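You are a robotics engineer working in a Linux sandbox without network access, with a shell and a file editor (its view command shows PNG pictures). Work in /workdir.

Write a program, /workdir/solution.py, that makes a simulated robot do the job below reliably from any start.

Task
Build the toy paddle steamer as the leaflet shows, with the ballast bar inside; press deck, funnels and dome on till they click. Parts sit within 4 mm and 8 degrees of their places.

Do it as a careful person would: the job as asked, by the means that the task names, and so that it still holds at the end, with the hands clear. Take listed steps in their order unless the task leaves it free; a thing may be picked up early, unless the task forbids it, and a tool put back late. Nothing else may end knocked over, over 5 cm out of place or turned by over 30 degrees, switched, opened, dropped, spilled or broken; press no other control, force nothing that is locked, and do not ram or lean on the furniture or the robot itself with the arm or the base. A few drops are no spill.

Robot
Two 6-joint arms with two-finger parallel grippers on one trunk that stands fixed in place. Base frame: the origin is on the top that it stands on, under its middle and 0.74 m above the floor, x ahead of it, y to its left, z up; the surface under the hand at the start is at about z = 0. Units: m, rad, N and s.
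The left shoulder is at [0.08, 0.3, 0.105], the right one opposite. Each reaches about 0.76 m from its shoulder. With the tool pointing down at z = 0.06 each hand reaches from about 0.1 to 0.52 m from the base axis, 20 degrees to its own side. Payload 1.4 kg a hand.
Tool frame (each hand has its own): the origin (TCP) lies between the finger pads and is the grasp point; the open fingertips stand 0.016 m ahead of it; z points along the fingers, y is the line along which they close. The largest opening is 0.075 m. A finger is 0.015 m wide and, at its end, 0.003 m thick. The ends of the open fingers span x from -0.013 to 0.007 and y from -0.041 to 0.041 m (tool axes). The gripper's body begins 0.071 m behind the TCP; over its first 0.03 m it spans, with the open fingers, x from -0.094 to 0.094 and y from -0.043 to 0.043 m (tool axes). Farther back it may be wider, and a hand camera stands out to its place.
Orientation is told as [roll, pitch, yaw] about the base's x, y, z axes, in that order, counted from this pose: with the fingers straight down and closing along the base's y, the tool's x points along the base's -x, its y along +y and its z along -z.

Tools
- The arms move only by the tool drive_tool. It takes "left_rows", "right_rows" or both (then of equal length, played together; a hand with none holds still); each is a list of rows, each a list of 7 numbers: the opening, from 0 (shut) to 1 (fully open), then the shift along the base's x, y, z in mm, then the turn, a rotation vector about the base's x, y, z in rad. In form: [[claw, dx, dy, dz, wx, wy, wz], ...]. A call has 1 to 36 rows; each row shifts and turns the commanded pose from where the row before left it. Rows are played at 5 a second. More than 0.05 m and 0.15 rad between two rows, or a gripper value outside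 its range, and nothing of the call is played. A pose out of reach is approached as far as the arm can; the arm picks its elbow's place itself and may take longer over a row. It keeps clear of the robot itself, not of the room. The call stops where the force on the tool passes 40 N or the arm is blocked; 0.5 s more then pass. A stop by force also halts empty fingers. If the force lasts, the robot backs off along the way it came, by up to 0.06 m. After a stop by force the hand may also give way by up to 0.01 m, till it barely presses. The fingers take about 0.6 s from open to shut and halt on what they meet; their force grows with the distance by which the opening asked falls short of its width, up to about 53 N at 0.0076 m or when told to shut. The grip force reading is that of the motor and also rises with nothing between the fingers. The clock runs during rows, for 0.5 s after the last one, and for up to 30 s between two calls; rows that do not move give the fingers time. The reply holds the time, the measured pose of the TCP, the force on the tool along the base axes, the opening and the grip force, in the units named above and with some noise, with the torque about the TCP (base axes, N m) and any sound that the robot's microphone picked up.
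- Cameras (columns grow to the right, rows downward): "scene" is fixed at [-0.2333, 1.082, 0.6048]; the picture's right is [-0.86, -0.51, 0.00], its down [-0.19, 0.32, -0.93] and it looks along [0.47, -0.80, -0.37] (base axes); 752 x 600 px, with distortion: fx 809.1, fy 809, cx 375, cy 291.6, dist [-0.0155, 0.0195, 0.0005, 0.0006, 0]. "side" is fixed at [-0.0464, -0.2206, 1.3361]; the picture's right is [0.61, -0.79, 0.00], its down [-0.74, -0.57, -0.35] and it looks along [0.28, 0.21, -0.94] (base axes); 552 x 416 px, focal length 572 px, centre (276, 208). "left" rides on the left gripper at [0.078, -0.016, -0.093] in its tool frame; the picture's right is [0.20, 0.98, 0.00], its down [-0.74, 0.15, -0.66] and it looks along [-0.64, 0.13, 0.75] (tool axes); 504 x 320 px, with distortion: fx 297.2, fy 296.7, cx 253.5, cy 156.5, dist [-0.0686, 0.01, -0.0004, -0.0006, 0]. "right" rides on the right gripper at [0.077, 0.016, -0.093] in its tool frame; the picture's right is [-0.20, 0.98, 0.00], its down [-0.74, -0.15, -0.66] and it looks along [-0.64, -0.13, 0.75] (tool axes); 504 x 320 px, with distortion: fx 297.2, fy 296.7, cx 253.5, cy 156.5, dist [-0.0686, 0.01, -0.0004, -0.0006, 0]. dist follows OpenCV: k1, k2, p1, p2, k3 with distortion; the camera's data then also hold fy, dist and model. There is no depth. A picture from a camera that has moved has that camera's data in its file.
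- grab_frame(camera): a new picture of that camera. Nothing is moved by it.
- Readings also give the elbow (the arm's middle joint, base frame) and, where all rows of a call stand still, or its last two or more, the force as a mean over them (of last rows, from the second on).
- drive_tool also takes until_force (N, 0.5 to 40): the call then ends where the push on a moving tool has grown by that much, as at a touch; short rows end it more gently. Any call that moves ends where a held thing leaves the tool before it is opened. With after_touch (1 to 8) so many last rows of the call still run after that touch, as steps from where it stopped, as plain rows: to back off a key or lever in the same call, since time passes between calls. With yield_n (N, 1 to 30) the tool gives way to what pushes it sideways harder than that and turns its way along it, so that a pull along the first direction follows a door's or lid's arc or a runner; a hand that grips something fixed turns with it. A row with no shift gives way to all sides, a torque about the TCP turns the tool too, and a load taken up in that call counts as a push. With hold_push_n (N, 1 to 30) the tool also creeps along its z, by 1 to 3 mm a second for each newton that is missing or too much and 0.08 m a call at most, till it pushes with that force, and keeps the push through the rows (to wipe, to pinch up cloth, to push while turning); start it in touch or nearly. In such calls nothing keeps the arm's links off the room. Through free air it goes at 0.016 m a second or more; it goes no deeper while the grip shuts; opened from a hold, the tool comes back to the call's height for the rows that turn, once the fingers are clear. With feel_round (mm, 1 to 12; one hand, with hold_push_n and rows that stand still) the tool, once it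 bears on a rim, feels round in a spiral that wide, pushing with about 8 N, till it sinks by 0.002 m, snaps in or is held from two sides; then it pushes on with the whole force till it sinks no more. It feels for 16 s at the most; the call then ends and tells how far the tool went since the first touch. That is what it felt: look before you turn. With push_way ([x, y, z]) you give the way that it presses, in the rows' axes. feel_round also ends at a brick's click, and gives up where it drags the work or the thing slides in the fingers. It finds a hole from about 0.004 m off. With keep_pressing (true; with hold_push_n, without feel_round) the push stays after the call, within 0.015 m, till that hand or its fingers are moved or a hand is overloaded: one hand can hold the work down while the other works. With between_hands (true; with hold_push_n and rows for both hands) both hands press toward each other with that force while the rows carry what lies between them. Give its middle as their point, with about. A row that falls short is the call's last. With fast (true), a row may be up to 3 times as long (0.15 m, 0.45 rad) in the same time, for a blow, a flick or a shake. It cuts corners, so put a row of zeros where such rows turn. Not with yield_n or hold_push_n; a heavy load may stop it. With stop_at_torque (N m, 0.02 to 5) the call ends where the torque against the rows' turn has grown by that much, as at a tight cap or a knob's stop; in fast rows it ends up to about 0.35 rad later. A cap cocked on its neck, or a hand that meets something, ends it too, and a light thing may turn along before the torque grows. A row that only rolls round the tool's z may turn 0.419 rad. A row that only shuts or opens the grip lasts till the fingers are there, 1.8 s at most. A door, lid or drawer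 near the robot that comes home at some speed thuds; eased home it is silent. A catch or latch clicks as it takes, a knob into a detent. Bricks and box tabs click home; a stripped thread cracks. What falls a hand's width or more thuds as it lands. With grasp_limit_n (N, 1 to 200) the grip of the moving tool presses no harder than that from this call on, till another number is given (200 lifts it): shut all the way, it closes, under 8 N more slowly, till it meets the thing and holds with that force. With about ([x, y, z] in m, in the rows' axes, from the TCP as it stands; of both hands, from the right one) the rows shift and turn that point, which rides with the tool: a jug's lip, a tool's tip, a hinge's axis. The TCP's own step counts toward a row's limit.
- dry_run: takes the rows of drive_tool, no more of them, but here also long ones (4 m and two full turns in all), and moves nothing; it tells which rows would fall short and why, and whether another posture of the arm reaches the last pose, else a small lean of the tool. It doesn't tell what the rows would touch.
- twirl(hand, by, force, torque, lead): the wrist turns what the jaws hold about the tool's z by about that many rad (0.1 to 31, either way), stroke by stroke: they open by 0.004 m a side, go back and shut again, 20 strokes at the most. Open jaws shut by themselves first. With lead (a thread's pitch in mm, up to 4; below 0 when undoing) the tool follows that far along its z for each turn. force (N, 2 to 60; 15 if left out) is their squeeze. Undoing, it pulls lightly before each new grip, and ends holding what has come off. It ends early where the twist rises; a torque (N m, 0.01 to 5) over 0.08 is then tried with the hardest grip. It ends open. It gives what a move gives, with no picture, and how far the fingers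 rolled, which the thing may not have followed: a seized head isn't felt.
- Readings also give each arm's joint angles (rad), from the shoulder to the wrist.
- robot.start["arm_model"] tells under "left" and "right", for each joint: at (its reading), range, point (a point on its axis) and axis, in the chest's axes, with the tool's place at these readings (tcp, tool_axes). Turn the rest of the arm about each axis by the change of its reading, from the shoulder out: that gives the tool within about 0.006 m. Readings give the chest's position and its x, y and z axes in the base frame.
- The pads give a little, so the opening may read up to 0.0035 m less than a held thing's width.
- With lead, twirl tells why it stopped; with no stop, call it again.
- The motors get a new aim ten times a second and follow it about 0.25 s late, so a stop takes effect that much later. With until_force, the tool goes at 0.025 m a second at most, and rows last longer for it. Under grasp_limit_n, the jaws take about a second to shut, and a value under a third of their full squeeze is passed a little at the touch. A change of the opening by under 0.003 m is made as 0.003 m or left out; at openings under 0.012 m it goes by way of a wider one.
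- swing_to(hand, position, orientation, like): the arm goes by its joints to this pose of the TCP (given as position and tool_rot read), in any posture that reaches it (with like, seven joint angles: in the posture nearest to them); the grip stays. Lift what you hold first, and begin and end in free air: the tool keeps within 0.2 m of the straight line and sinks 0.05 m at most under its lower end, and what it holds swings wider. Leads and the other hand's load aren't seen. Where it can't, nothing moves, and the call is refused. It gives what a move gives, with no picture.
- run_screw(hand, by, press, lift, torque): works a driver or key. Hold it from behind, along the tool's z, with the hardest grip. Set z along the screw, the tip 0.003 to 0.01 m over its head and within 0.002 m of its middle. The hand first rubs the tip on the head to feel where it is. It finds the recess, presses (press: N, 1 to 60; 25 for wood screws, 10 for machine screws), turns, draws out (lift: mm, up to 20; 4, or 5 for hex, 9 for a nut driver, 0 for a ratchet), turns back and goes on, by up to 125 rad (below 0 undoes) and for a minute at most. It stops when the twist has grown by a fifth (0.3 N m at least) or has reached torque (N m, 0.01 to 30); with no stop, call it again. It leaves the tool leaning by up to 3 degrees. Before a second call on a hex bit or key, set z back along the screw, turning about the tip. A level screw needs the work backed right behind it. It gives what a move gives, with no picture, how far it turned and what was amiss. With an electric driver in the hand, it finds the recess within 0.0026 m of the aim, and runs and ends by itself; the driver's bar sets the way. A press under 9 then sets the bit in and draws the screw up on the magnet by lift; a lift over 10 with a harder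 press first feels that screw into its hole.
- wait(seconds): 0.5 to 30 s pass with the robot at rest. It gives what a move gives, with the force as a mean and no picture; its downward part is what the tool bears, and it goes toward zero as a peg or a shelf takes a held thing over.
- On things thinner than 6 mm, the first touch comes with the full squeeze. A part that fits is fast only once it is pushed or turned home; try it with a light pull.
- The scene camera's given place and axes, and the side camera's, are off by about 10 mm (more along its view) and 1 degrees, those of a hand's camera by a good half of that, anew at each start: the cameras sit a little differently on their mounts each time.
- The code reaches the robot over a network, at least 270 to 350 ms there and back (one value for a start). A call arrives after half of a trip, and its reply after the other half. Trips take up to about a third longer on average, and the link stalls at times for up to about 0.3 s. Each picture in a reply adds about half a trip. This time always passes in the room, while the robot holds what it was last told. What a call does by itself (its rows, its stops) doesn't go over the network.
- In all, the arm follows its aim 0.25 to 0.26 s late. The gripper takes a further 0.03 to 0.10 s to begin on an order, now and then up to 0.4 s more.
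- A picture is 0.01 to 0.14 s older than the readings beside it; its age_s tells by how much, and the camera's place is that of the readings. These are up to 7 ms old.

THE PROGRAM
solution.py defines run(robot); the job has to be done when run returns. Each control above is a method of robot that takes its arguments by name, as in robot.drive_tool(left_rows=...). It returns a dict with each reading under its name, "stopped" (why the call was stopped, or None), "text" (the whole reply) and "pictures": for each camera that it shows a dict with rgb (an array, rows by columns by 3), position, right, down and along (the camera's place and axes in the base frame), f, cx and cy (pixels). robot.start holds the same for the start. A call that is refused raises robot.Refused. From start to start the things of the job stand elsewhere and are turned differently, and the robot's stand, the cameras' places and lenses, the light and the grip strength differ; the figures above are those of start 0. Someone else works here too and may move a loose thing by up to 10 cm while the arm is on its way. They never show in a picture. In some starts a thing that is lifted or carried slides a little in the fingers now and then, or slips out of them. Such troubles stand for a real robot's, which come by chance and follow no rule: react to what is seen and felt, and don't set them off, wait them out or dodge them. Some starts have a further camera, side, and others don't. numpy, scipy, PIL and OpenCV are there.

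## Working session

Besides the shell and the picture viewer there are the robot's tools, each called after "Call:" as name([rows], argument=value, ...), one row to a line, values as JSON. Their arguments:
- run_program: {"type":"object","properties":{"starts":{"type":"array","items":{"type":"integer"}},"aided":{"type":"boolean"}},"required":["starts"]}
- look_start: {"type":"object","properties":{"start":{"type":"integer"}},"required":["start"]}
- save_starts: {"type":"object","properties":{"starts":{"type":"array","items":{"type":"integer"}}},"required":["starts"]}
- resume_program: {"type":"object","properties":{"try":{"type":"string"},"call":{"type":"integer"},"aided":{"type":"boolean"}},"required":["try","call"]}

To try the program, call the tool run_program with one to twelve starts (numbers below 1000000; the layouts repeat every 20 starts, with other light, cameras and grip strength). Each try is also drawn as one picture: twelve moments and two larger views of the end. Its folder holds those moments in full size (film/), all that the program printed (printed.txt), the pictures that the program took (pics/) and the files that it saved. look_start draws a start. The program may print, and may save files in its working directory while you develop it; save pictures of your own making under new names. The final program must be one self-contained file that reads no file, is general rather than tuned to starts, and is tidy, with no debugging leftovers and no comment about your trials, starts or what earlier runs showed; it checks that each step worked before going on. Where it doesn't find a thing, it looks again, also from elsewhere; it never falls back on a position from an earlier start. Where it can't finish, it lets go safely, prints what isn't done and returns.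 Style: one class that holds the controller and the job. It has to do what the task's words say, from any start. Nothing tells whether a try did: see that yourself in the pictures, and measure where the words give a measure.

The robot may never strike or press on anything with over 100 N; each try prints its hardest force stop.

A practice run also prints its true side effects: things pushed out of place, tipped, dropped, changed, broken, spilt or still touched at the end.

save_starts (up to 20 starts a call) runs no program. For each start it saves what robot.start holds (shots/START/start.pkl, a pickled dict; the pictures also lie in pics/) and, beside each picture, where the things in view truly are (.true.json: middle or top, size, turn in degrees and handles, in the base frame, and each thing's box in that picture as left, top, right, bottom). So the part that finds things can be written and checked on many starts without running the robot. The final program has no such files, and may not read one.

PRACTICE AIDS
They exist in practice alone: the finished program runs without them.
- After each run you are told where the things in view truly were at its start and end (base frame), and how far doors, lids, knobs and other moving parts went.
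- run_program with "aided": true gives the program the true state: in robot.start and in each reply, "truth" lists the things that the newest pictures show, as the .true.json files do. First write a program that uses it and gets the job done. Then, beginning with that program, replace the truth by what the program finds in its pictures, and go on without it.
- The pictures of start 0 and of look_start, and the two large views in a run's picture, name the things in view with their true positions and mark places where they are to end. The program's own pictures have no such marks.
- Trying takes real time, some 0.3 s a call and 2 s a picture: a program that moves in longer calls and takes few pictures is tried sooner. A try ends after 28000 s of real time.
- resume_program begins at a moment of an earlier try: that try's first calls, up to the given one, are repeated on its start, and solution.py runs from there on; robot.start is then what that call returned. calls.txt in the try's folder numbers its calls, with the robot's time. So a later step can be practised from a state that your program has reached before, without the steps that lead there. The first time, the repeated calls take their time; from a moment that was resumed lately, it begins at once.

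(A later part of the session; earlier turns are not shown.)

View /workdir/v/a.png

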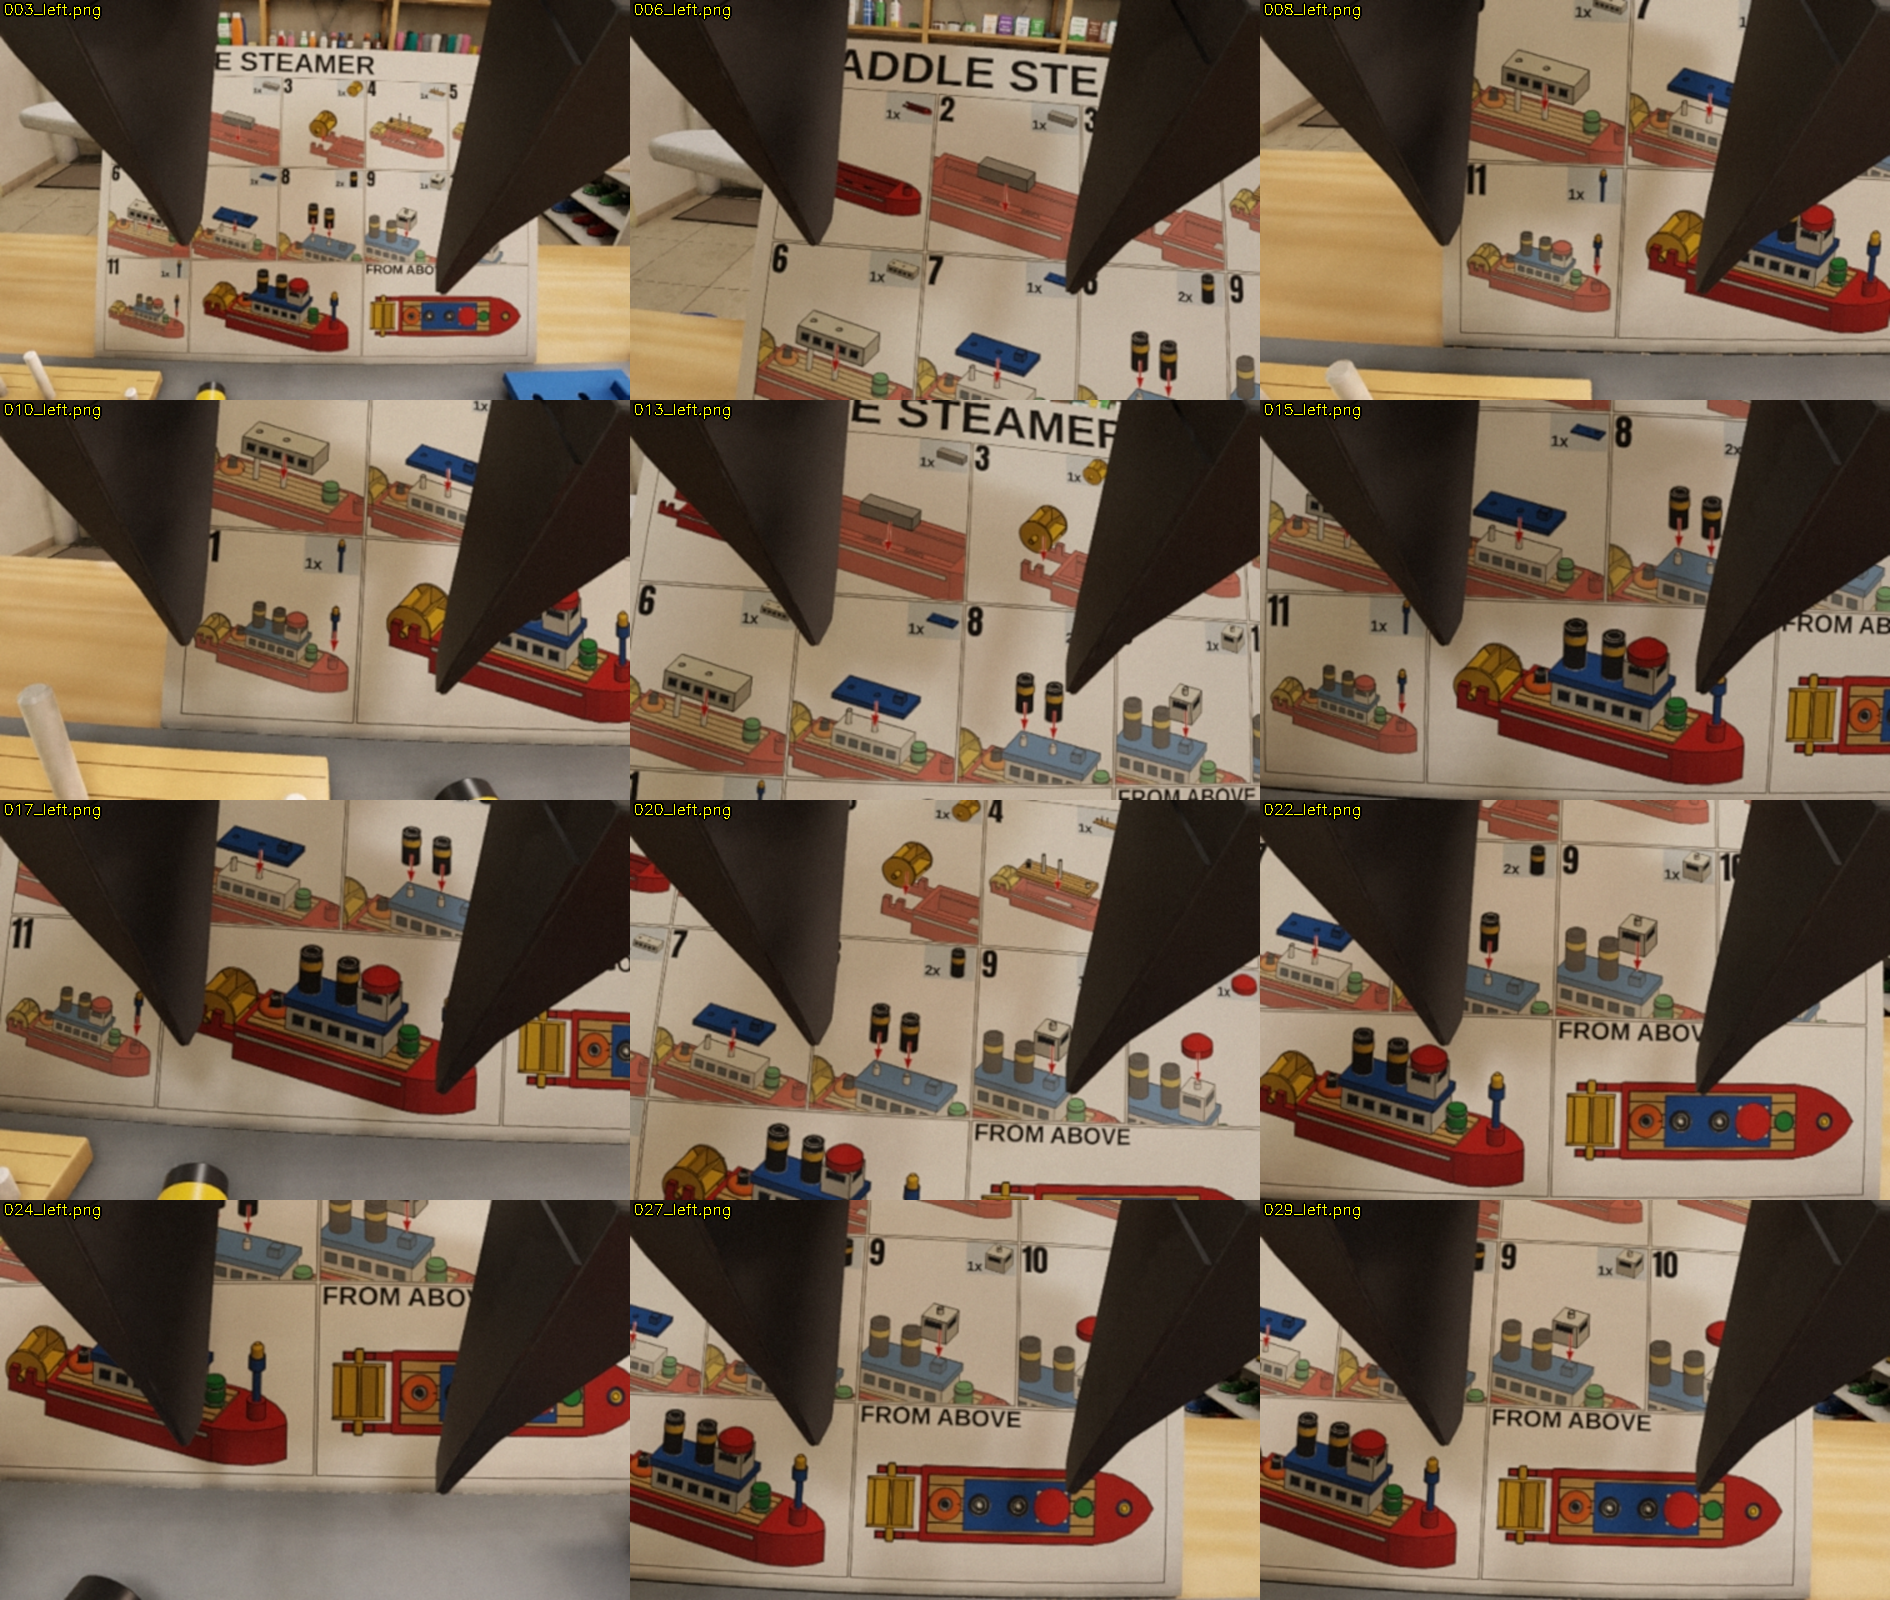

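```bash
cd /workdir && cat > dev/kin0.py <<'E'
import pickle,numpy as np
from scipy.spatial.transform import Rotation as Rot
from scipy.optimize import least_squares
def rx(a): return Rot.from_rotvec([a,0,0]).as_matrix()
def ry(a): return Rot.from_rotvec([0,a,0]).as_matrix()
def rz(a): return Rot.from_rotvec([0,0,a]).as_matrix()
D=np.diag([-1.,1,-1])
def fk(side,q,P):
    a,l1,l2,o2,l3,l4,o4,z0=P
    R0=rz(-side*q[0]);p=np.array([0.06,0.3*side,z0])+R0@[a,0,0]
    p=p+R0@ry(q[1])@[0,0,l1]
    p=p+R0@ry(q[1]+q[2])@[-o2,0,l2]
    R=R0@ry(q[1]+q[2]+q[3])
    p=p+R@[0,0,l3]
    R=R@rx(-side*(q[4]-np.pi/2))@rz(-side*q[5])
    return p+R@[o4,0,l4],R
data=[]
for s in range(20):
    d=pickle.load(open(f'/workdir/shots/{s}/start.pkl','rb'))
    for h,sd in(('left',1),('right',-1)):
        m=d['arm_model'][h];q=np.delete(m['at'],2)
        data.append((sd,q,np.array(m['tcp'])+d['chest position'],np.array(m['tool_axes']).T))
    print(s,d['chest position'],d['arm_model']['left']['point'][0],d['arm_model']['right']['point'][0],d['pictures']['left']['f'],d['pictures']['left']['cx'],d['pictures']['left']['cy'],d['pictures']['left'].get('dist'),d['pictures']['right'].get('dist'))
import re
txt=open('/workdir/runs/002_start0/printed.txt').read()
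for p,r,q in zip(re.findall(r'left_position: (.*)',txt),re.findall(r'left_tool_rot: (.*)',txt),re.findall(r'left_joint angles: (.*)',txt)):
    data.append((1,np.delete(eval(q),2),np.array(eval(p)),Rot.from_euler('xyz',eval(r)).as_matrix()@D))
def res(P): return np.concatenate([fk(sd,q,P)[0]-p for sd,q,p,R in data])
P0=[0.02,0.264,0.245,0.06,0.074,0.166,0.044,0.105]
r=least_squares(lambda x:res([*P0[:4],*x,P0[7]]),P0[4:7]);print(r.x,np.abs(r.fun).max(),r.fun.std())
print(max(np.abs(fk(sd,q,P0)[1]-R).max() for sd,q,p,R in data))
for s in range(4):
  d=pickle.load(open(f'/workdir/shots/{s}/start.pkl','rb'))
  for h in('left','right'):
    R=Rot.from_euler('xyz',d[h+'_tool_rot']).as_matrix()@D;c=d['pictures'][h]
    print(h,(R.T@(c['position']-d[h+'_position'])).round(4),[(R.T@c[k]).round(3) for k in('right','down','along')])
E
python3 dev/kin0.py
```

```text
0 [-0.0001, 0.0, 0.1051] [0.06, 0.3, -0.0409] [0.06, -0.3, -0.0409] 297.2 253.5 156.5 [-0.0686  0.01   -0.0004 -0.0006  0.    ] [-0.0686  0.01   -0.0004 -0.0006  0.    ]
1 [-0.0001, 0.0, 0.1051] [0.06, 0.3, -0.0409] [0.06, -0.3, -0.0409] 297.2 253.5 156.5 [-0.0686  0.01   -0.0004 -0.0006  0.    ] [-0.0686  0.01   -0.0004 -0.0006  0.    ]
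2 [0.0, -0.0, 0.105] [0.06, 0.3, -0.0409] [0.06, -0.3, -0.0409] 297.2 253.5 156.5 [-0.0686  0.01   -0.0004 -0.0006  0.    ] [-0.0686  0.01   -0.0004 -0.0006  0.    ]
3 [-0.0002, 0.0, 0.1049] [0.06, 0.3, -0.0409] [0.06, -0.3, -0.0409] 297.2 253.5 156.5 [-0.0686  0.01   -0.0004 -0.0006  0.    ] [-0.0686  0.01   -0.0004 -0.0006  0.    ]
4 [0.0002, 0.0, 0.105] [0.06, 0.3, -0.0409] [0.06, -0.3, -0.0409] 297.2 253.5 156.5 [-0.0686  0.01   -0.0004 -0.0006  0.    ] [-0.0686  0.01   -0.0004 -0.0006  0.    ]
5 [0.0001, 0.0001, 0.105] [0.06, 0.3, -0.0409] [0.06, -0.3, -0.0409] 297.2 253.5 156.5 [-0.0686  0.01   -0.0004 -0.0006  0.    ] [-0.0686  0.01   -0.0004 -0.0006  0.    ]
6 [0.0002, 0.0002, 0.1049] [0.06, 0.3, -0.0409] [0.06, -0.3, -0.0409] 297.2 253.5 156.5 [-0.0686  0.01   -0.0004 -0.0006  0.    ] [-0.0686  0.01   -0.0004 -0.0006  0.    ]
7 [0.0001, 0.0001, 0.1051] [0.06, 0.3, -0.0409] [0.06, -0.3, -0.0409] 297.2 253.5 156.5 [-0.0686  0.01   -0.0004 -0.0006  0.    ] [-0.0686  0.01   -0.0004 -0.0006  0.    ]
8 [-0.0, 0.0, 0.1049] [0.06, 0.3, -0.0409] [0.06, -0.3, -0.0409] 297.2 253.5 156.5 [-0.0686  0.01   -0.0004 -0.0006  0.    ] [-0.0686  0.01   -0.0004 -0.0006  0.    ]
9 [0.0, -0.0001, 0.105] [0.06, 0.3, -0.0409] [0.06, -0.3, -0.0409] 297.2 253.5 156.5 [-0.0686  0.01   -0.0004 -0.0006  0.    ] [-0.0686  0.01   -0.0004 -0.0006  0.    ]
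10 [0.0, -0.0003, 0.1049] [0.06, 0.3, -0.0409] [0.06, -0.3, -0.0409] 297.2 253.5 156.5 [-0.0686  0.01   -0.0004 -0.0006  0.    ] [-0.0686  0.01   -0.0004 -0.0006  0.    ]
11 [-0.0, -0.0, 0.105] [0.06, 0.3, -0.0409] [0.06, -0.3, -0.0409] 297.2 253.5 156.5 [-0.0686  0.01   -0.0004 -0.0006  0.    ] [-0.0686  0.01   -0.0004 -0.0006  0.    ]
12 [0.0, -0.0001, 0.1051] [0.06, 0.3, -0.0409] [0.06, -0.3, -0.0409] 297.2 253.5 156.5 [-0.0686  0.01   -0.0004 -0.0006  0.    ] [-0.0686  0.01   -0.0004 -0.0006  0.    ]
13 [0.0001, -0.0001, 0.1049] [0.06, 0.3, -0.0409] [0.06, -0.3, -0.0409] 297.2 253.5 156.5 [-0.0686  0.01   -0.0004 -0.0006  0.    ] [-0.0686  0.01   -0.0004 -0.0006  0.    ]
14 [0.0001, -0.0, 0.1051] [0.06, 0.3, -0.0409] [0.06, -0.3, -0.0409] 297.2 253.5 156.5 [-0.0686  0.01   -0.0004 -0.0006  0.    ] [-0.0686  0.01   -0.0004 -0.0006  0.    ]
15 [0.0001, -0.0001, 0.1051] [0.06, 0.3, -0.0409] [0.06, -0.3, -0.0409] 297.2 253.5 156.5 [-0.0686  0.01   -0.0004 -0.0006  0.    ] [-0.0686  0.01   -0.0004 -0.0006  0.    ]
16 [0.0, 0.0, 0.1049] [0.06, 0.3, -0.0409] [0.06, -0.3, -0.0409] 297.2 253.5 156.5 [-0.0686  0.01   -0.0004 -0.0006  0.    ] [-0.0686  0.01   -0.0004 -0.0006  0.    ]
17 [0.0001, -0.0001, 0.105] [0.06, 0.3, -0.0409] [0.06, -0.3, -0.0409] 297.2 253.5 156.5 [-0.0686  0.01   -0.0004 -0.0006  0.    ] [-0.0686  0.01   -0.0004 -0.0006  0.    ]
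18 [-0.0, -0.0001, 0.105] [0.06, 0.3, -0.0409] [0.06, -0.3, -0.0409] 297.2 253.5 156.5 [-0.0686  0.01   -0.0004 -0.0006  0.    ] [-0.0686  0.01   -0.0004 -0.0006  0.    ]
19 [-0.0001, 0.0, 0.105] [0.06, 0.3, -0.0409] [0.06, -0.3, -0.0409] 297.2 253.5 156.5 [-0.0686  0.01   -0.0004 -0.0006  0.    ] [-0.0686  0.01   -0.0004 -0.0006  0.    ]
[0.07483912 0.16544677 0.04396633] 0.0005195370335722704 0.00015018767815494879
0.0023088678777538063
left [ 0.0784 -0.0173 -0.0927] [array([ 0.204,  0.979, -0.001]), array([-0.739,  0.153, -0.656]), array([-0.642,  0.135,  0.755])]
right [ 0.0765  0.0167 -0.0933] [array([-0.203,  0.979,  0.001]), array([-0.74 , -0.153, -0.656]), array([-0.642, -0.133,  0.755])]
left [ 0.078  -0.0171 -0.0929] [array([0.204, 0.979, 0.001]), array([-0.737,  0.154, -0.658]), array([-0.644,  0.134,  0.753])]
right [ 0.0771  0.0165 -0.0931] [array([-0.202,  0.979, -0.   ]), array([-0.738, -0.152, -0.658]), array([-0.644, -0.133,  0.753])]
left [ 0.078  -0.017  -0.0929] [array([ 0.203,  0.979, -0.   ]), array([-0.738,  0.153, -0.657]), array([-0.643,  0.134,  0.754])]
right [ 0.0765  0.0165 -0.093 ] [array([-0.204,  0.979, -0.   ]), array([-0.739, -0.154, -0.656]), array([-0.642, -0.133,  0.755])]
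left [ 0.0783 -0.0172 -0.0929] [array([ 0.201,  0.98 , -0.   ]), array([-0.738,  0.151, -0.658]), array([-0.644,  0.132,  0.753])]
right [ 0.0765  0.0165 -0.0931] [array([-0.205,  0.979,  0.   ]), array([-0.737, -0.154, -0.658]), array([-0.644, -0.135,  0.753])]
```

```bash
cd /workdir && cat > dev/kin.py <<'E'
import numpy as np
from scipy.spatial.transform import Rotation as Rot
def rx(a):
    c,s=np.cos(a),np.sin(a);return np.array([[1,0,0],[0,c,-s],[0,s,c]])
def ry(a):
    c,s=np.cos(a),np.sin(a);return np.array([[c,0,s],[0,1,0],[-s,0,c]])
def rz(a):
    c,s=np.cos(a),np.sin(a);return np.array([[c,-s,0],[s,c,0],[0,0,1]])
D=np.diag([-1.,1,-1])
SIDE={'left':1,'right':-1}
LO=np.array([-2.583,-1.535,0.035,-1.535,0.035,-2.059]);HI=np.array([3.019,2.059,3.054,1.535,3.106,2.059])
def T_(R=None,p=(0,0,0)):
    T=np.eye(4)
    if R is not None:T[:3,:3]=R
    T[:3,3]=p;return T
def inv(T): return T_(T[:3,:3].T,-T[:3,:3].T@T[:3,3])
def fk(h,q):
    side=SIDE[h]
    R0=rz(-side*q[0]);p=np.array([0.06,0.3*side,0.105])+R0@[0.02,0,0]
    p=p+R0@ry(q[1])@[0,0,0.264]
    p=p+R0@ry(q[1]+q[2])@[-0.06,0,0.245]
    R=R0@ry(q[1]+q[2]+q[3])
    p=p+R@[0,0,0.0748]
    R=R@rx(-side*(q[4]-np.pi/2))@rz(-side*q[5])
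    return T_(R,p+R@[0.044,0,0.1655])
def ik(h,T):
    side=SIDE[h];R=T[:3,:3]
    w=T[:3,3]-R@[0.044,0,0.1655]-[0.06,0.3*side,0.105]
    az=np.arctan2(w[1],w[0]);M=rz(-az)@R
    pitch=np.arctan2(M[0,2],M[2,2])%(2*np.pi);b=-np.arcsin(np.clip(M[1,2],-1,1));c=np.arctan2(M[1,0],M[1,1])
    r=np.hypot(w[0],w[1])-0.02-0.0748*np.sin(pitch);z=w[2]-0.0748*np.cos(pitch)
    l1,l2=0.264,np.hypot(0.245,0.06);co=(r*r+z*z-l1*l1-l2*l2)/(2*l1*l2)
    if abs(co)>1:return None
    e=np.arccos(co);q1=np.arctan2(r,z)-np.arctan2(l2*np.sin(e),l1+l2*np.cos(e));q2=e+np.arctan2(0.06,0.245)
    return np.array([-side*az,q1,q2,pitch-q1-q2,np.pi/2-side*b,-side*c])
def ok(q,m=0.03): return q is not None and (q>LO+m).all() and (q<HI-m).all()
def pose_of(st,h): return T_(Rot.from_euler('xyz',st[h+'_tool_rot']).as_matrix()@D,st[h+'_position'])
def q_of(st,h): return np.delete(st[h+'_joint angles'],2)
def row(A,B,g): return [float(g),*map(float,(B[:3,3]-A[:3,3])*1000),*map(float,Rot.from_matrix(B[:3,:3]@A[:3,:3].T).as_rotvec())]
if __name__=='__main__':
    for h in SIDE:
        for i in range(5):
            q=np.array([0.3,0.4,1.3,1.0,1.4,0.3])+np.random.randn(6)*0.3
            print(np.abs(ik(h,fk(h,q))-q).max())
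E
python3 dev/kin.py
cat > solution.py <<'E'
import numpy as np, pickle, os, sys, time
sys.path.insert(0,'/workdir/dev')
from kin import *
np.set_printoptions(precision=1,suppress=True,linewidth=200)
def run(robot):
    st=robot.start
    log=[]
    qc={h:q_of(st,h) for h in SIDE}
    def goq(dq,n=1,hold=0,tag=''):
        nonlocal st
        args={}
        for h in SIDE:
            q0=qc[h];q1=q0+np.array(dq)
            Ts=[fk(h,q0+(q1-q0)*i/n) for i in range(n+1)]
            args[h+'_rows']=[row(a,b,1) for a,b in zip(Ts,Ts[1:])]+[[1,0,0,0,0,0,0]]*hold
            qc[h]=q1
        st=robot.drive_tool(**args)
        print(tag,st['t'],np.array(dq)*1000,'|',*[(ik(h,pose_of(st,h))-qc[h])*1000 for h in SIDE],st['left_force'],st['stopped'],[k for k in st if 'reach' in k])
        log.append((dict(qc),st))
    z=np.zeros(6)
    goq(z);goq(z)
    goq([0,0,0,-0.2,0,0],3);goq(z)
    o=np.ones(6)
    for step,n in((0.004,12),(-0.004,20),(0.002,25)):
        for i in range(n): goq(o*step*[1,-1,-1,-1,1,1])
        goq(z);goq(z,hold=10)
    for a in (0.05,-0.05,0.1,-0.1):
        for n in (3,10):
            goq(o*a*[1,-1,1,-1,1,1],n);goq(z);goq(-o*a*[1,-1,1,-1,1,1],n);goq(z)
    goq([0,0.3,-0.6,0,0,0],10);goq(z)
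    for a in (0.05,-0.05,-0.05,0.05):goq(o*a*[1,-1,-1,-1,1,1],4)
    goq([0,-0.9,1.2,0.3,0,0],14);goq(z)
    for a in (0.05,-0.05,-0.05,0.05):goq(o*a*[1,-1,-1,-1,1,1],4)
    pickle.dump(log,open('log.pkl','wb'))
E
```

```text
7.771561172376096e-16
4.440892098500626e-16
3.3306690738754696e-16
3.3306690738754696e-16
1.6653345369377348e-15
8.881784197001252e-16
2.220446049250313e-16
2.220446049250313e-16
4.440892098500626e-16
2.220446049250313e-16
```

Call:
run_program(starts=[0,8], aided=true)

```text
start 0: the program ran to its end; ended at 150 s after 111 calls; force stops 0; side effects: none; picture: runs/003_start0/film.png
truly, at the start (base frame, m): ballast bar middle [0.252, 0.201, 0.017], turned -133.0 degrees; paddle wheel middle [0.27, 0.279, 0.036], turned -90.0 degrees; toy cabin middle [0.376, 0.301, 0.023], turned -105.0 degrees; cabin roof middle [0.465, -0.12, 0.03], turned -90.0 degrees; toy wheelhouse middle [0.195, -0.141, 0.024], turned 127.0 degrees; toy lifebuoy middle [0.218, -0.215, 0.014], turned -42.0 degrees; toy barrel middle [0.424, -0.235, 0.022], turned 51.0 degrees; toy mast middle [0.275, -0.11, 0.049], turned -90.0 degrees; toy deck middle [0.465, 0.315, 0.04], turned -90.0 degrees; toy funnel middle [0.456, 0.179, 0.02], turned 143.0 degrees; toy funnel middle [0.433, 0.114, 0.02], turned 11.0 degrees; wheelhouse dome middle [0.513, -0.241, 0.018], turned 46.0 degrees; grey work board middle [0.365, 0.08, 0.02], turned -90.0 degrees; toy hull middle [0.345, 0.081, 0.037], turned -90.0 degrees; paddle steamer leaflet middle [0.615, 0.093, 0.133], turned -90.0 degrees; yellow t-shirt middle [0.324, 0.614, 0.032], its own corners (two of the hem, then the upper outer ends) [[0.235, 0.606, 0.002], [0.309, 0.619, 0.001], [0.368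, 0.516, 0.001], [0.265, 0.69, 0.001]], the middle of its top edge [0.411, 0.591, 0.002], 22% lying open
truly, at the end (base frame, m): ballast bar middle [0.252, 0.201, 0.017], turned -133.0 degrees; paddle wheel middle [0.27, 0.279, 0.036], turned -90.0 degrees; toy cabin middle [0.376, 0.301, 0.023], turned -105.0 degrees; cabin roof middle [0.465, -0.12, 0.03], turned -90.0 degrees; toy wheelhouse middle [0.195, -0.141, 0.024], turned 127.0 degrees; toy lifebuoy middle [0.218, -0.215, 0.014], turned -42.0 degrees; toy barrel middle [0.424, -0.235, 0.022], turned 51.0 degrees; toy mast middle [0.275, -0.11, 0.049], turned -90.0 degrees; toy deck middle [0.465, 0.315, 0.04], turned -90.0 degrees; toy funnel middle [0.456, 0.179, 0.02], turned 143.0 degrees; toy funnel middle [0.433, 0.114, 0.02], turned 11.0 degrees; wheelhouse dome middle [0.513, -0.241, 0.018], turned 46.0 degrees; toy hull middle [0.345, 0.081, 0.037], turned -90.0 degrees; grey work board middle [0.365, 0.08, 0.02], turned -90.0 degrees; yellow t-shirt middle [0.324, 0.614, 0.032], its own corners (two of the hem, then the upper outer ends) [[0.235, 0.606, 0.002], [0.309, 0.619, 0.001], [0.368, 0.516, 0.001], [0.265, 0.69, 0.001]], the middle of its top edge [0.411, 0.591, 0.002], 22% lying open; paddle steamer leaflet middle [0.615, 0.093, 0.133], turned -90.0 degrees
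  28.7 -22.   25.6 -23.6 -24.2] [8.8, 0.6, 3.1] None []
 120.3 [0. 0. 0. 0. 0. 0.] | [ -2.   24.2 -13.6  13.6 -13.4 -13.6] [ -5.3  27.8 -18.6  18.1 -14.5 -14.8] [9.1, 0.3, 2.5] None []
 123.1 [-100.  100. -100.  100. -100. -100.] | [ 11.7 -19.1  15.8 -16.7  22.1  19.2] [  7.  -20.6  21.3 -15.5  19.5  15.4] [-8.9, -2.3, -3.4] None []
 124.1 [0. 0. 0. 0. 0. 0.] | [ 10.9 -19.4  16.  -16.   18.2  13.5] [  6.4 -20.3  21.1 -13.1  15.1  11.9] [-7.9, -2.0, -3.3] None []
 127.0 [ 100. -100.  100. -100.  100.  100.] | [ -4.4  31.5 -23.6  23.5 -13.1 -15.9] [ -5.4  29.5 -14.2  17.9 -15.7 -14.9] [9.7, 1.3, 3.4] None []
 128.1 [0. 0. 0. 0. 0. 0.] | [ -4.4  31.1 -21.5  18.6 -10.7 -10. ] [ -5.4  29.5 -13.7  15.5 -13.2 -12.9] [9.5, 1.2, 3.8] None []
 131.0 [   0.  300. -600.    0.    0.    0.] | [ -6.1 -34.8  37.  -25.1 -10.7 -10.6] [ -4.2 -24.9  16.2  -4.2  -9.1  -9. ] [-13.2, 0.0, -6.1] None []
 132.0 [0. 0. 0. 0. 0. 0.] | [ -6.1 -34.3  37.9 -25.4 -10.7 -10.6] [ -4.  -23.9  12.9  -6.8  -8.9  -8.9] [-12.7, 1.5, -6.9] None []
 133.7 [ 50. -50. -50. -50.  50.  50.] | [ -5.5  17.8  13.5  21.8 -17.4 -15.7] [ -6.1  25.7   6.8  28.6 -18.9 -17.3] [-0.1, 0.8, -1.5] None []
 135.3 [-50.  50.  50.  50. -50. -50.] | [  6.4 -25.3  -5.4 -25.5  21.1  16.5] [  4.8 -22.4 -12.5 -14.4  19.6  17. ] [-2.7, -0.5, 0.1] None []
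 137.0 [-50.  50.  50.  50. -50. -50.] | [  4.9 -26.7   0.7 -26.3  17.5  12.2] [  5.5 -15.3 -30.3  -2.9  17.9  15.3] [0.3, -0.7, 2.3] None []
 138.7 [ 50. -50. -50. -50.  50.  50.] | [ -4.5  19.   18.   16.2 -16.6 -17. ] [ -5.2  30.3  -6.1  27.9 -21.6 -16.8] [-1.1, 0.9, -3.1] None []
 142.3 [   0. -900. 1200.  300.    0.    0.] | [ -2.6  10.8 -17.2  -9.3 -10.3  -7.7] [ -7.9  12.5  -7.8 -13.3 -12.5 -13.9] [3.3, 0.3, 2.6] None []
 143.3 [0. 0. 0. 0. 0. 0.] | [ -2.6  11.  -17.   -7.8 -10.3  -7.7] [ -7.9  12.   -6.9 -11.7 -12.5 -13.9] [4.7, 0.4, 2.2] None []
 145.0 [ 50. -50. -50. -50.  50.  50.] | [ -8.7  11.2  21.6  17.8 -19.1 -15.7] [ -8.5  16.5  20.4  11.9 -18.6 -19.5] [0.2, 2.1, -3.3] None []
 146.7 [-50.  50.  50.  50. -50. -50.] | [ 13.8 -12.2 -19.6 -13.5  20.3  20.9] [  3.2 -13.1 -14.6  -9.9  13.5  13.2] [1.0, -1.6, 1.6] None []
 148.4 [-50.  50.  50.  50. -50. -50.] | [  9.6 -13.6 -16.  -16.9  19.2  18.5] [ 18.2 -28.8 -12.6 -35.3  28.2  32.1] [0.2, -1.8, 2.2] None ['right hand out of reach, approached as far as the arm can']
 150.1 [ 50. -50. -50. -50.  50.  50.] | [ -4.5  14.2  19.   18.1 -14.7 -11.6] [  2.6   2.4  19.1 -13.9  -2.5  -4.5] [-0.1, 2.3, -4.3] None []

start 8: the program ran to its end; ended at 146 s after 111 calls; force stops 0; side effects: none; picture: runs/003_start8/film.png
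truly, at the start (base frame, m): ballast bar middle [0.216, 0.323, 0.017], turned -69.0 degrees; paddle wheel middle [0.22, 0.179, 0.036], turned -90.0 degrees; toy cabin middle [0.324, 0.224, 0.023], turned 107.0 degrees; cabin roof middle [0.415, -0.22, 0.03], turned -90.0 degrees; toy wheelhouse middle [0.349, -0.361, 0.028], turned 158.0 degrees; toy lifebuoy middle [0.212, -0.375, 0.014], turned 59.0 degrees; toy barrel middle [0.258, -0.262, 0.022], turned -54.0 degrees; toy mast middle [0.225, -0.21, 0.049], turned -90.0 degrees; toy deck middle [0.434, 0.312, 0.04], turned -98.0 degrees; toy funnel middle [0.425, -0.034, 0.02], turned -172.0 degrees; toy funnel middle [0.416, -0.116, 0.02], turned -23.0 degrees; wheelhouse dome middle [0.426, -0.386, 0.016], turned -156.0 degrees; yellow t-shirt middle [0.274, 0.514, 0.032], its own corners (two of the hem, then the upper outer ends) [[0.185, 0.506, 0.002], [0.259, 0.519, 0.001], [0.318, 0.416, 0.001], [0.215, 0.59, 0.001]], the middle of its top edge [0.361, 0.491, 0.002], 22% lying open; toy hull middle [0.295, -0.019, 0.037], turned -90.0 degrees; brown work board middle [0.502, -0.14, -0.087], turned -90.0 degrees; paddle steamer leaflet middle [0.57, -0.039, 0.133], turned -90.0 degrees
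truly, at the end (base frame, m): ballast bar middle [0.216, 0.323, 0.017], turned -69.0 degrees; paddle wheel middle [0.22, 0.179, 0.036], turned -90.0 degrees; toy cabin middle [0.324, 0.224, 0.023], turned 107.0 degrees; cabin roof middle [0.415, -0.22, 0.03], turned -90.0 degrees; toy wheelhouse middle [0.349, -0.361, 0.028], turned 158.0 degrees; toy lifebuoy middle [0.212, -0.375, 0.014], turned 59.0 degrees; toy barrel middle [0.258, -0.262, 0.022], turned -54.0 degrees; toy mast middle [0.225, -0.21, 0.049], turned -90.0 degrees; toy deck middle [0.434, 0.312, 0.04], turned -98.0 degrees; toy funnel middle [0.425, -0.034, 0.02], turned -172.0 degrees; toy funnel middle [0.416, -0.116, 0.02], turned -23.0 degrees; wheelhouse dome middle [0.426, -0.386, 0.016], turned -156.0 degrees; yellow t-shirt middle [0.274, 0.514, 0.032], its own corners (two of the hem, then the upper outer ends) [[0.185, 0.506, 0.002], [0.259, 0.519, 0.001], [0.318, 0.416, 0.001], [0.215, 0.59, 0.001]], the middle of its top edge [0.361, 0.491, 0.002], 22% lying open; toy hull middle [0.295, -0.019, 0.037], turned -90.0 degrees; grey work board middle [0.315, -0.02, 0.02], turned -90.0 degrees; brown work board middle [0.502, -0.14, -0.087], turned -90.0 degrees
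30.1 -20.8  21.  -25.2 -17.3] [6.8, 0.5, 2.3] None []
 116.9 [0. 0. 0. 0. 0. 0.] | [ -5.9  27.2 -10.1  11.  -16.  -13.4] [ -4.6  28.  -17.7  12.9 -18.2  -8.2] [9.6, 0.8, 2.7] None []
 119.8 [-100.  100. -100.  100. -100. -100.] | [  7.9 -23.1  21.9 -19.4  19.5  13.5] [  6.2 -21.5  21.3 -14.3  20.   15.6] [-8.7, -1.1, -2.8] None []
 120.8 [0. 0. 0. 0. 0. 0.] | [  7.7 -24.1  23.  -19.1  16.8   9.3] [  6.  -21.8  20.8 -12.1  16.7  13.5] [-8.8, -1.6, -4.4] None []
 123.6 [ 100. -100.  100. -100.  100.  100.] | [ -6.   30.  -19.   19.2 -14.1 -13.6] [ -7.3  31.3 -19.9  18.9 -17.3 -12.7] [8.3, 1.6, 3.4] None []
 124.6 [0. 0. 0. 0. 0. 0.] | [ -6.   29.5 -17.8  16.6 -11.4 -10.6] [ -7.8  29.5 -17.2  16.  -16.7 -10.3] [9.3, 1.1, 2.7] None []
 127.4 [   0.  300. -600.    0.    0.    0.] | [ -4.2 -23.   12.8   8.3 -10.2 -10.6] [ -5.6 -12.5 -12.7  24.4 -15.8 -10.9] [-10.4, 1.4, -5.5] None []
 128.4 [0. 0. 0. 0. 0. 0.] | [ -4.2 -22.8  14.3   6.7 -10.2 -10.6] [ -5.4 -15.5  -6.8  19.4 -14.6  -9.1] [-10.5, 0.6, -5.6] None []
 130.2 [ 50. -50. -50. -50.  50.  50.] | [ -3.9  26.8  14.2  14.4 -13.5 -18.7] [ -3.3  20.   38.9   2.5 -16.3 -12.3] [-2.0, 1.0, -3.6] None []
 132.0 [-50.  50.  50.  50. -50. -50.] | [  4.3 -21.2  -7.3 -18.1  11.3  11.5] [  6.9 -29.1   8.2 -23.4  15.5  10.7] [-3.1, -0.8, -1.4] None []
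 133.6 [-50.  50.  50.  50. -50. -50.] | [  5.6 -29.6  -2.2 -23.6  15.9  15.3] [  2.8 -29.   -3.6 -20.7  16.4  15.1] [-1.4, 0.5, 0.2] None []
 135.2 [ 50. -50. -50. -50.  50.  50.] | [ -3.6  20.8   4.8  25.6 -14.7 -15.5] [ -9.   34.7  -3.1  32.5 -17.8 -11.4] [-3.5, 0.8, -3.3] None []
 138.8 [   0. -900. 1200.  300.    0.    0.] | [  6.3   9.4 -14.7 -11.4  -9.5  -4.7] [ -2.    8.  -14.9  -7.8 -13.8  -2.1] [2.9, 1.3, 2.7] None []
 139.8 [0. 0. 0. 0. 0. 0.] | [  5.6   8.9 -13.8  -9.8 -10.5  -5.4] [ -1.9   9.1 -14.1  -5.8 -14.9  -1.9] [3.3, 1.2, 1.8] None []
 141.4 [ 50. -50. -50. -50.  50.  50.] | [ -1.   10.8  12.7  18.7 -15.   -8. ] [ -2.9  15.9  14.7  16.2 -18.7 -13. ] [-0.8, 2.3, -2.0] None []
 143.0 [-50.  50.  50.  50. -50. -50.] | [  8.7 -13.1 -16.5 -14.9  16.2  16.7] [  4.2  -9.9 -14.9 -10.8  15.4  11.2] [0.0, -1.9, 1.5] None []
 144.4 [-50.  50.  50.  50. -50. -50.] | [ 31.8 -33.  -34.2 -38.5  36.3  37.7] [ 31.3 -44.6 -24.3 -48.5  41.9  36.2] [-0.3, -1.6, 0.8] None ['left hand out of reach, approached as far as the arm can']
 146.2 [ 50. -50. -50. -50.  50.  50.] | [ 19.5 -10.1   6.3 -15.   10.1   8.4] [ 14.  -16.8  19.6 -35.6  13.5   4. ] [-1.1, 0.9, -3.2] None []
```

```bash
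cd /workdir && head -80 runs/003_start0/printed.txt | sed 's/None \[\]//; s/\] \[[^[]*, .*$/]/'
```

```text
 0.9 [0. 0. 0. 0. 0. 0.] | [ 1.2  0.1 -2.   1.2 -0.4  1.2] [-0.1  0.4  1.3  0.6 -0.6 -0.1]
 1.9 [0. 0. 0. 0. 0. 0.] | [ 1.2  0.1 -2.   1.2 -0.4  1.2] [-0.1  0.4  1.3  0.6 -0.6 -0.1]
 3.4 [   0.    0.    0. -200.    0.    0.] | [ 2.  -1.9  1.8 24.3 -0.4 -0.3] [ 1.8  1.6 -0.9 32.6 -0.1  1.5]
 4.4 [0. 0. 0. 0. 0. 0.] | [ 2.1 -0.3 -0.6 11.1  0.2  1.8] [ 2.8  0.7 -0.7 21.3  0.3  2.5]
 5.5 [ 4. -4. -4. -4.  4.  4.] | [-0.6  4.   2.2 17.1 -3.9 -2.8] [-0.7  3.9  4.6 11.7 -3.4 -1. ]
 6.5 [ 4. -4. -4. -4.  4.  4.] | [-2.2  6.3  7.8 14.2 -5.5 -5.5] [-3.6  8.   8.5 13.8 -7.5 -5.9]
 7.5 [ 4. -4. -4. -4.  4.  4.] | [-5.  10.  11.9 16.3 -9.1 -7.3] [-6.3 13.2 10.3 17.8 -9.2 -8.6]
 8.6 [ 4. -4. -4. -4.  4.  4.] | [ -9.   15.7  12.6  19.9 -12.7  -9.5] [ -7.8  16.   14.8  17.4 -14.4 -14.2]
 9.6 [ 4. -4. -4. -4.  4.  4.] | [ -8.4  18.7  15.   19.5 -16.2 -11.9] [ -7.3  18.7  20.   13.5 -17.6 -14.7]
 10.7 [ 4. -4. -4. -4.  4.  4.] | [ -5.   22.5  14.3  19.6 -11.9 -10.7] [ -5.   23.2  20.5  17.7 -15.  -16.5]
 11.8 [ 4. -4. -4. -4.  4.  4.] | [ -8.1  24.9  18.4  18.1 -14.  -11.9] [ -5.7  26.7  12.5  11.3 -11.2 -10.5]
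 13.0 [ 4. -4. -4. -4.  4.  4.] | [ -5.9  30.7  16.3  19.5 -11.3 -13.8] [ -8.5  30.2  13.1  14.2 -17.2 -15.3]
 14.2 [ 4. -4. -4. -4.  4.  4.] | [ -6.9  32.2  16.5  19.9 -13.8 -13. ] [ -5.7  31.4  14.6  16.5 -16.6 -17.7]
 15.2 [ 4. -4. -4. -4.  4.  4.] | [ -6.6  28.2  21.1  18.2 -18.8 -14.9] [ -7.9  32.7  15.1  14.8 -17.3 -14.2]
 16.2 [ 4. -4. -4. -4.  4.  4.] | [ -6.   28.1  21.9  17.8 -16.6 -16.5] [ -7.9  28.7  19.2  12.9 -16.2 -16.4]
 17.3 [ 4. -4. -4. -4.  4.  4.] | [ -6.1  31.4  14.4  20.4 -11.4 -11.1] [ -5.7  30.6  20.4  15.2 -14.  -13.5]
 18.3 [0. 0. 0. 0. 0. 0.] | [ -5.4  29.1  14.6  17.6 -10.2 -11.4] [ -5.8  31.7  17.2  17.4 -12.5 -11.7]
 21.4 [0. 0. 0. 0. 0. 0.] | [ -5.4  29.1  14.1  18.  -10.2 -11.4] [ -5.8  31.7  17.2  17.4 -12.5 -11.7]
 22.4 [-4.  4.  4.  4. -4. -4.] | [-2.5 24.9 11.2 13.  -7.5 -8.6] [-2.2 26.8 14.7 10.7 -9.5 -8.1]
 23.4 [-4.  4.  4.  4. -4. -4.] | [ 1.  21.5  7.2  9.6 -3.1 -3.1] [ 0.9 21.4 12.2  6.6 -5.2 -3.1]
 24.4 [-4.  4.  4.  4. -4. -4.] | [ 2.  17.6  3.4  5.2  0.6 -0.1] [ 2.6 18.   8.7  1.6 -1.3  0.6]
 25.6 [-4.  4.  4.  4. -4. -4.] | [ 5.  13.5 -0.1  0.7  4.3  3. ] [ 4.8 15.1  2.9  0.2  2.1  2.9]
 26.6 [-4.  4.  4.  4. -4. -4.] | [ 8.1 11.4 -6.2 -1.2  6.   6.2] [ 8.  10.9 -0.5 -4.4  3.9  6.1]
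 27.7 [-4.  4.  4.  4. -4. -4.] | [ 8.1  6.2 -7.6 -6.5 10.  10.2] [ 7.8  6.5 -3.  -9.4  7.1 11. ]
 28.9 [-4.  4.  4.  4. -4. -4.] | [  6.4   1.9  -8.2 -11.7  12.7   9.7] [  8.4   5.7 -11.  -10.6  12.2  15.6]
 29.9 [-4.  4.  4.  4. -4. -4.] | [  8.1  -1.6 -11.9 -14.6  13.9  11.4] [  7.8   1.5 -14.1 -13.6  11.7  18. ]
 31.0 [-4.  4.  4.  4. -4. -4.] | [  8.3  -5.5 -14.5 -15.2  16.7  11.9] [  9.2  -3.7  -4.8 -16.7  14.8  21.6]
 32.0 [-4.  4.  4.  4. -4. -4.] | [  7.9  -8.1 -14.3 -15.9  15.3  11.6] [ 10.   -5.7 -10.2 -13.4  16.3  16.7]
 33.0 [-4.  4.  4.  4. -4. -4.] | [  7.6 -12.1 -10.3 -12.1  17.2  13.6] [  6.3  -9.3 -10.2 -14.9  14.1  17.2]
 34.1 [-4.  4.  4.  4. -4. -4.] | [  7.2 -16.7 -12.8 -12.1  16.   13.4] [  7.9 -14.8  -6.1 -15.7  15.2  19. ]
 35.1 [-4.  4.  4.  4. -4. -4.] | [  9.7 -17.7 -15.6  -9.3  18.9  14. ] [  8.  -17.5 -11.8 -12.3  17.1  14.3]
 36.2 [-4.  4.  4.  4. -4. -4.] | [  6.9 -22.2  -9.9 -14.6  14.6  13.4] [  4.6 -18.8 -15.6 -10.4  13.9  14.1]
 37.2 [-4.  4.  4.  4. -4. -4.] | [ 10.  -23.6 -12.4 -13.8  16.3  16.6] [  5.8 -17.7 -15.1 -12.   15.9  19.3]
 38.3 [-4.  4.  4.  4. -4. -4.] | [ 11.  -21.2 -11.8 -16.7  18.4  17.7] [  6.7 -20.2 -13.   -7.6  13.7  13.5]
 39.5 [-4.  4.  4.  4. -4. -4.] | [ 11.2 -24.4  -9.5 -17.7  19.2  16. ] [  0.5 -20.8 -11.4 -12.4  11.4  10.3]
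 40.5 [-4.  4.  4.  4. -4. -4.] | [  9.4 -22.  -14.3 -14.3  15.   14.3] [  4.3 -14.8 -15.7  -7.2  13.2  14.2]
 41.5 [-4.  4.  4.  4. -4. -4.] | [  8.1 -20.8 -15.7 -13.9  15.8  11.1] [  7.9 -18.8 -12.2  -9.7  17.   17.8]
 42.6 [-4.  4.  4.  4. -4. -4.] | [ 10.1 -20.9 -13.  -14.4  19.4  12.1] [  6.2 -22.6  -9.4 -13.6  17.5  18.2]
 43.6 [0. 0. 0. 0. 0. 0.] | [ 10.1 -21.1 -12.3 -13.9  19.4  12.1] [  6.2 -22.6  -9.  -14.   17.5  18.2]
 46.6 [0. 0. 0. 0. 0. 0.] | [ 10.1 -21.1 -12.3 -13.9  19.4  12.1] [  6.2 -22.6  -9.  -14.   17.5  18.2]
 47.7 [ 2. -2. -2. -2.  2.  2.] | [  8.1 -18.7 -11.3 -11.3  17.4  10.1] [  4.7 -18.9  -6.6 -11.2  15.5  16.7]
 48.7 [ 2. -2. -2. -2.  2.  2.] | [  6.3 -17.3  -8.8 -10.2  15.4   8.4] [  2.7 -14.8  -6.9  -4.8  13.5  14.7]
 49.8 [ 2. -2. -2. -2.  2.  2.] | [  4.6 -15.8  -5.8  -8.8  13.5   6.6] [  0.4 -12.8  -5.8  -2.   11.5  12.4]
 50.8 [ 2. -2. -2. -2.  2.  2.] | [  2.8 -12.9  -6.2  -5.2  11.5   4.9] [ -0.9 -12.4  -1.9  -2.2   9.3   9. ]
 51.9 [ 2. -2. -2. -2.  2.  2.] | [  1.6 -10.1  -5.8  -2.5   9.6   3.6] [ 0.  -9.  -2.   1.4  6.4  8. ]
 53.0 [ 2. -2. -2. -2.  2.  2.] | [-0.1 -8.5 -3.2 -0.7  7.6  1.9] [-2.  -7.   0.   3.4  4.4  6. ]
 54.0 [ 2. -2. -2. -2.  2.  2.] | [ 0.2 -7.3 -0.5 -0.6  5.7  0.2] [-2.7 -5.   1.6  5.8  2.5  4.3]
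 55.1 [ 2. -2. -2. -2.  2.  2.] | [-0.5 -4.9  0.5  2.   3.7 -1.5] [-4.7 -2.5  3.   8.   0.5  2.3]
 56.1 [ 2. -2. -2. -2.  2.  2.] | [-1.6 -3.3  3.1  3.8  3.8 -2.7] [-6.7 -0.9  5.2 10.2 -1.5  0.3]
 57.1 [ 2. -2. -2. -2.  2.  2.] | [-3.7 -1.3  4.7  6.2 -0.2 -4.7] [-7.1  1.   7.2 12.2 -1.3 -0.1]
 58.2 [ 2. -2. -2. -2.  2.  2.] | [-4.8  1.1  5.6  8.9 -0.3 -7.8] [-9.9  1.5  9.7 11.2 -5.4 -2.9]
 59.2 [ 2. -2. -2. -2.  2.  2.] | [-6.8  2.7  8.2 10.7 -2.3 -9.8] [-6.1  4.5  8.5 15.4 -4.4 -5.1]
 60.4 [ 2. -2. -2. -2.  2.  2.] | [ -6.4   6.    7.9  13.6  -4.3 -11.4] [-8.2  5.2 11.9 12.3 -7.4 -7.2]
 61.4 [ 2. -2. -2. -2.  2.  2.] | [ -7.9   8.1   9.   14.5  -6.2 -12.9] [-4.6  6.4 14.5 12.4 -8.1 -6.7]
 62.5 [ 2. -2. -2. -2.  2.  2.] | [ -9.3   7.8  14.1   8.6  -7.6 -11.4] [ -6.8   9.2  12.   14.2 -10.3 -10.8]
 63.5 [ 2. -2. -2. -2.  2.  2.] | [ -7.6   9.8  15.4  10.4  -9.8 -14.6] [ -7.3  10.2  14.5  13.6 -11.1 -11.4]
 64.5 [ 2. -2. -2. -2.  2.  2.] | [ -9.2  11.4  16.2   9.9 -11.4 -14.2] [ -7.6  13.   12.2  15.2 -15.  -12.7]
 65.5 [ 2. -2. -2. -2.  2.  2.] | [ -8.4  13.4  18.2  11.8 -13.  -13.5] [ -8.9  15.4  11.8  14.1 -16.8 -14. ]
 66.6 [ 2. -2. -2. -2.  2.  2.] | [ -5.7  16.3  17.8  15.2 -14.2 -10.8] [ -5.1  17.4  12.8  16.1 -11.5 -14.2]
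 67.6 [ 2. -2. -2. -2.  2.  2.] | [ -8.   18.2  16.2  15.8 -15.9 -11.2] [ -4.1  19.1  15.1  16.1 -11.4 -15.3]
 68.6 [ 2. -2. -2. -2.  2.  2.] | [ -7.9  18.6  20.1  15.6 -15.7 -12.1] [ -7.1  20.5  13.   11.7 -12.7 -14.3]
 69.7 [ 2. -2. -2. -2.  2.  2.] | [ -4.8  21.1  20.   14.1 -11.9 -10. ] [ -7.5  22.8  15.1  10.4 -13.9 -11.7]
 70.7 [ 2. -2. -2. -2.  2.  2.] | [ -6.4  22.8  14.5  14.9 -13.3  -9.7] [ -6.4  25.2  13.3  13.8 -15.9 -13.7]
 71.9 [ 2. -2. -2. -2.  2.  2.] | [ -6.6  24.9   6.8  18.5 -12.6  -9. ] [ -7.6  27.   13.   14.2 -15.6 -14.9]
 72.9 [ 2. -2. -2. -2.  2.  2.] | [ -6.2  26.4   9.1  19.7 -12.2  -8.7] [ -8.   30.3  12.4  16.6 -17.7 -17.3]
 73.9 [0. 0. 0. 0. 0. 0.] | [ -6.2  26.4   9.1  19.7 -12.2  -8.7] [ -8.   30.3  12.4  16.6 -17.7 -17.3]
 77.0 [0. 0. 0. 0. 0. 0.] | [ -6.2  26.4   9.1  19.7 -12.2  -8.7] [ -8.   30.3  12.4  16.6 -17.7 -17.3]
 78.4 [ 50. -50.  50. -50.  50.  50.] | [ -9.1  29.1 -16.8  19.7 -20.3 -18.5] [ -6.6  30.  -20.9  23.1 -19.2 -21.7]
 79.4 [0. 0. 0. 0. 0. 0.] | [ -7.8  30.9 -18.   18.6 -14.4 -15.3] [ -7.1  30.1 -20.4  20.9 -15.3 -18.4]
 80.9 [-50.  50. -50.  50. -50. -50.] | [  8.6 -18.1  23.4 -20.   20.3  15.8] [  5.5 -18.   19.8 -13.4  20.4  16.8]
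 81.9 [0. 0. 0. 0. 0. 0.] | [  8.1 -19.   25.3 -18.2  15.5   9.6] [  5.6 -16.3  13.7  -7.1  18.1  16. ]
 84.7 [ 50. -50.  50. -50.  50.  50.] | [ -6.3  30.  -15.3  18.5 -18.8 -12.9] [ -7.2  32.  -18.8  16.2 -16.9 -13.7]
 85.8 [0. 0. 0. 0. 0. 0.] | [ -5.4  28.1 -12.8  14.  -16.3 -12.1] [ -6.1  31.7 -17.1  15.1 -14.7 -12.6]
 88.7 [-50.  50. -50.  50. -50. -50.] | [ 11.  -14.3   8.8 -13.3  18.1  14.2] [  6.6 -17.6  11.8  -8.1  13.5  16.9]
 89.7 [0. 0. 0. 0. 0. 0.] | [ 11.  -14.7   8.9 -13.1  18.1  14.2] [  6.3 -17.7  12.   -8.3  11.   14.6]
 91.1 [-50.  50. -50.  50. -50. -50.] | [  9.  -25.1  27.9 -23.3  22.1  20.8] [  4.7 -21.9  22.  -11.8  20.1  19.6]
 92.2 [0. 0. 0. 0. 0. 0.] | [  9.5 -22.8  22.4 -16.1  19.1  16.4] [  4.4 -21.   19.7  -9.2  15.5  16.4]
 93.6 [ 50. -50.  50. -50.  50.  50.] | [ -7.2  25.9 -19.2  21.6 -20.6 -18.6] [ -5.7  25.3 -19.6  19.5 -21.  -17.1]
 94.6 [0. 0. 0. 0. 0. 0.] | [ -6.9  25.3 -18.   18.8 -15.8 -10.5] [ -5.4  27.3 -22.5  19.4 -18.5 -14.9]
 97.5 [-50.  50. -50.  50. -50. -50.] | [  6.2 -24.8  23.7 -17.4  18.8  15.2] [  4.5 -20.6  22.3 -15.1  15.1  14.5]
```

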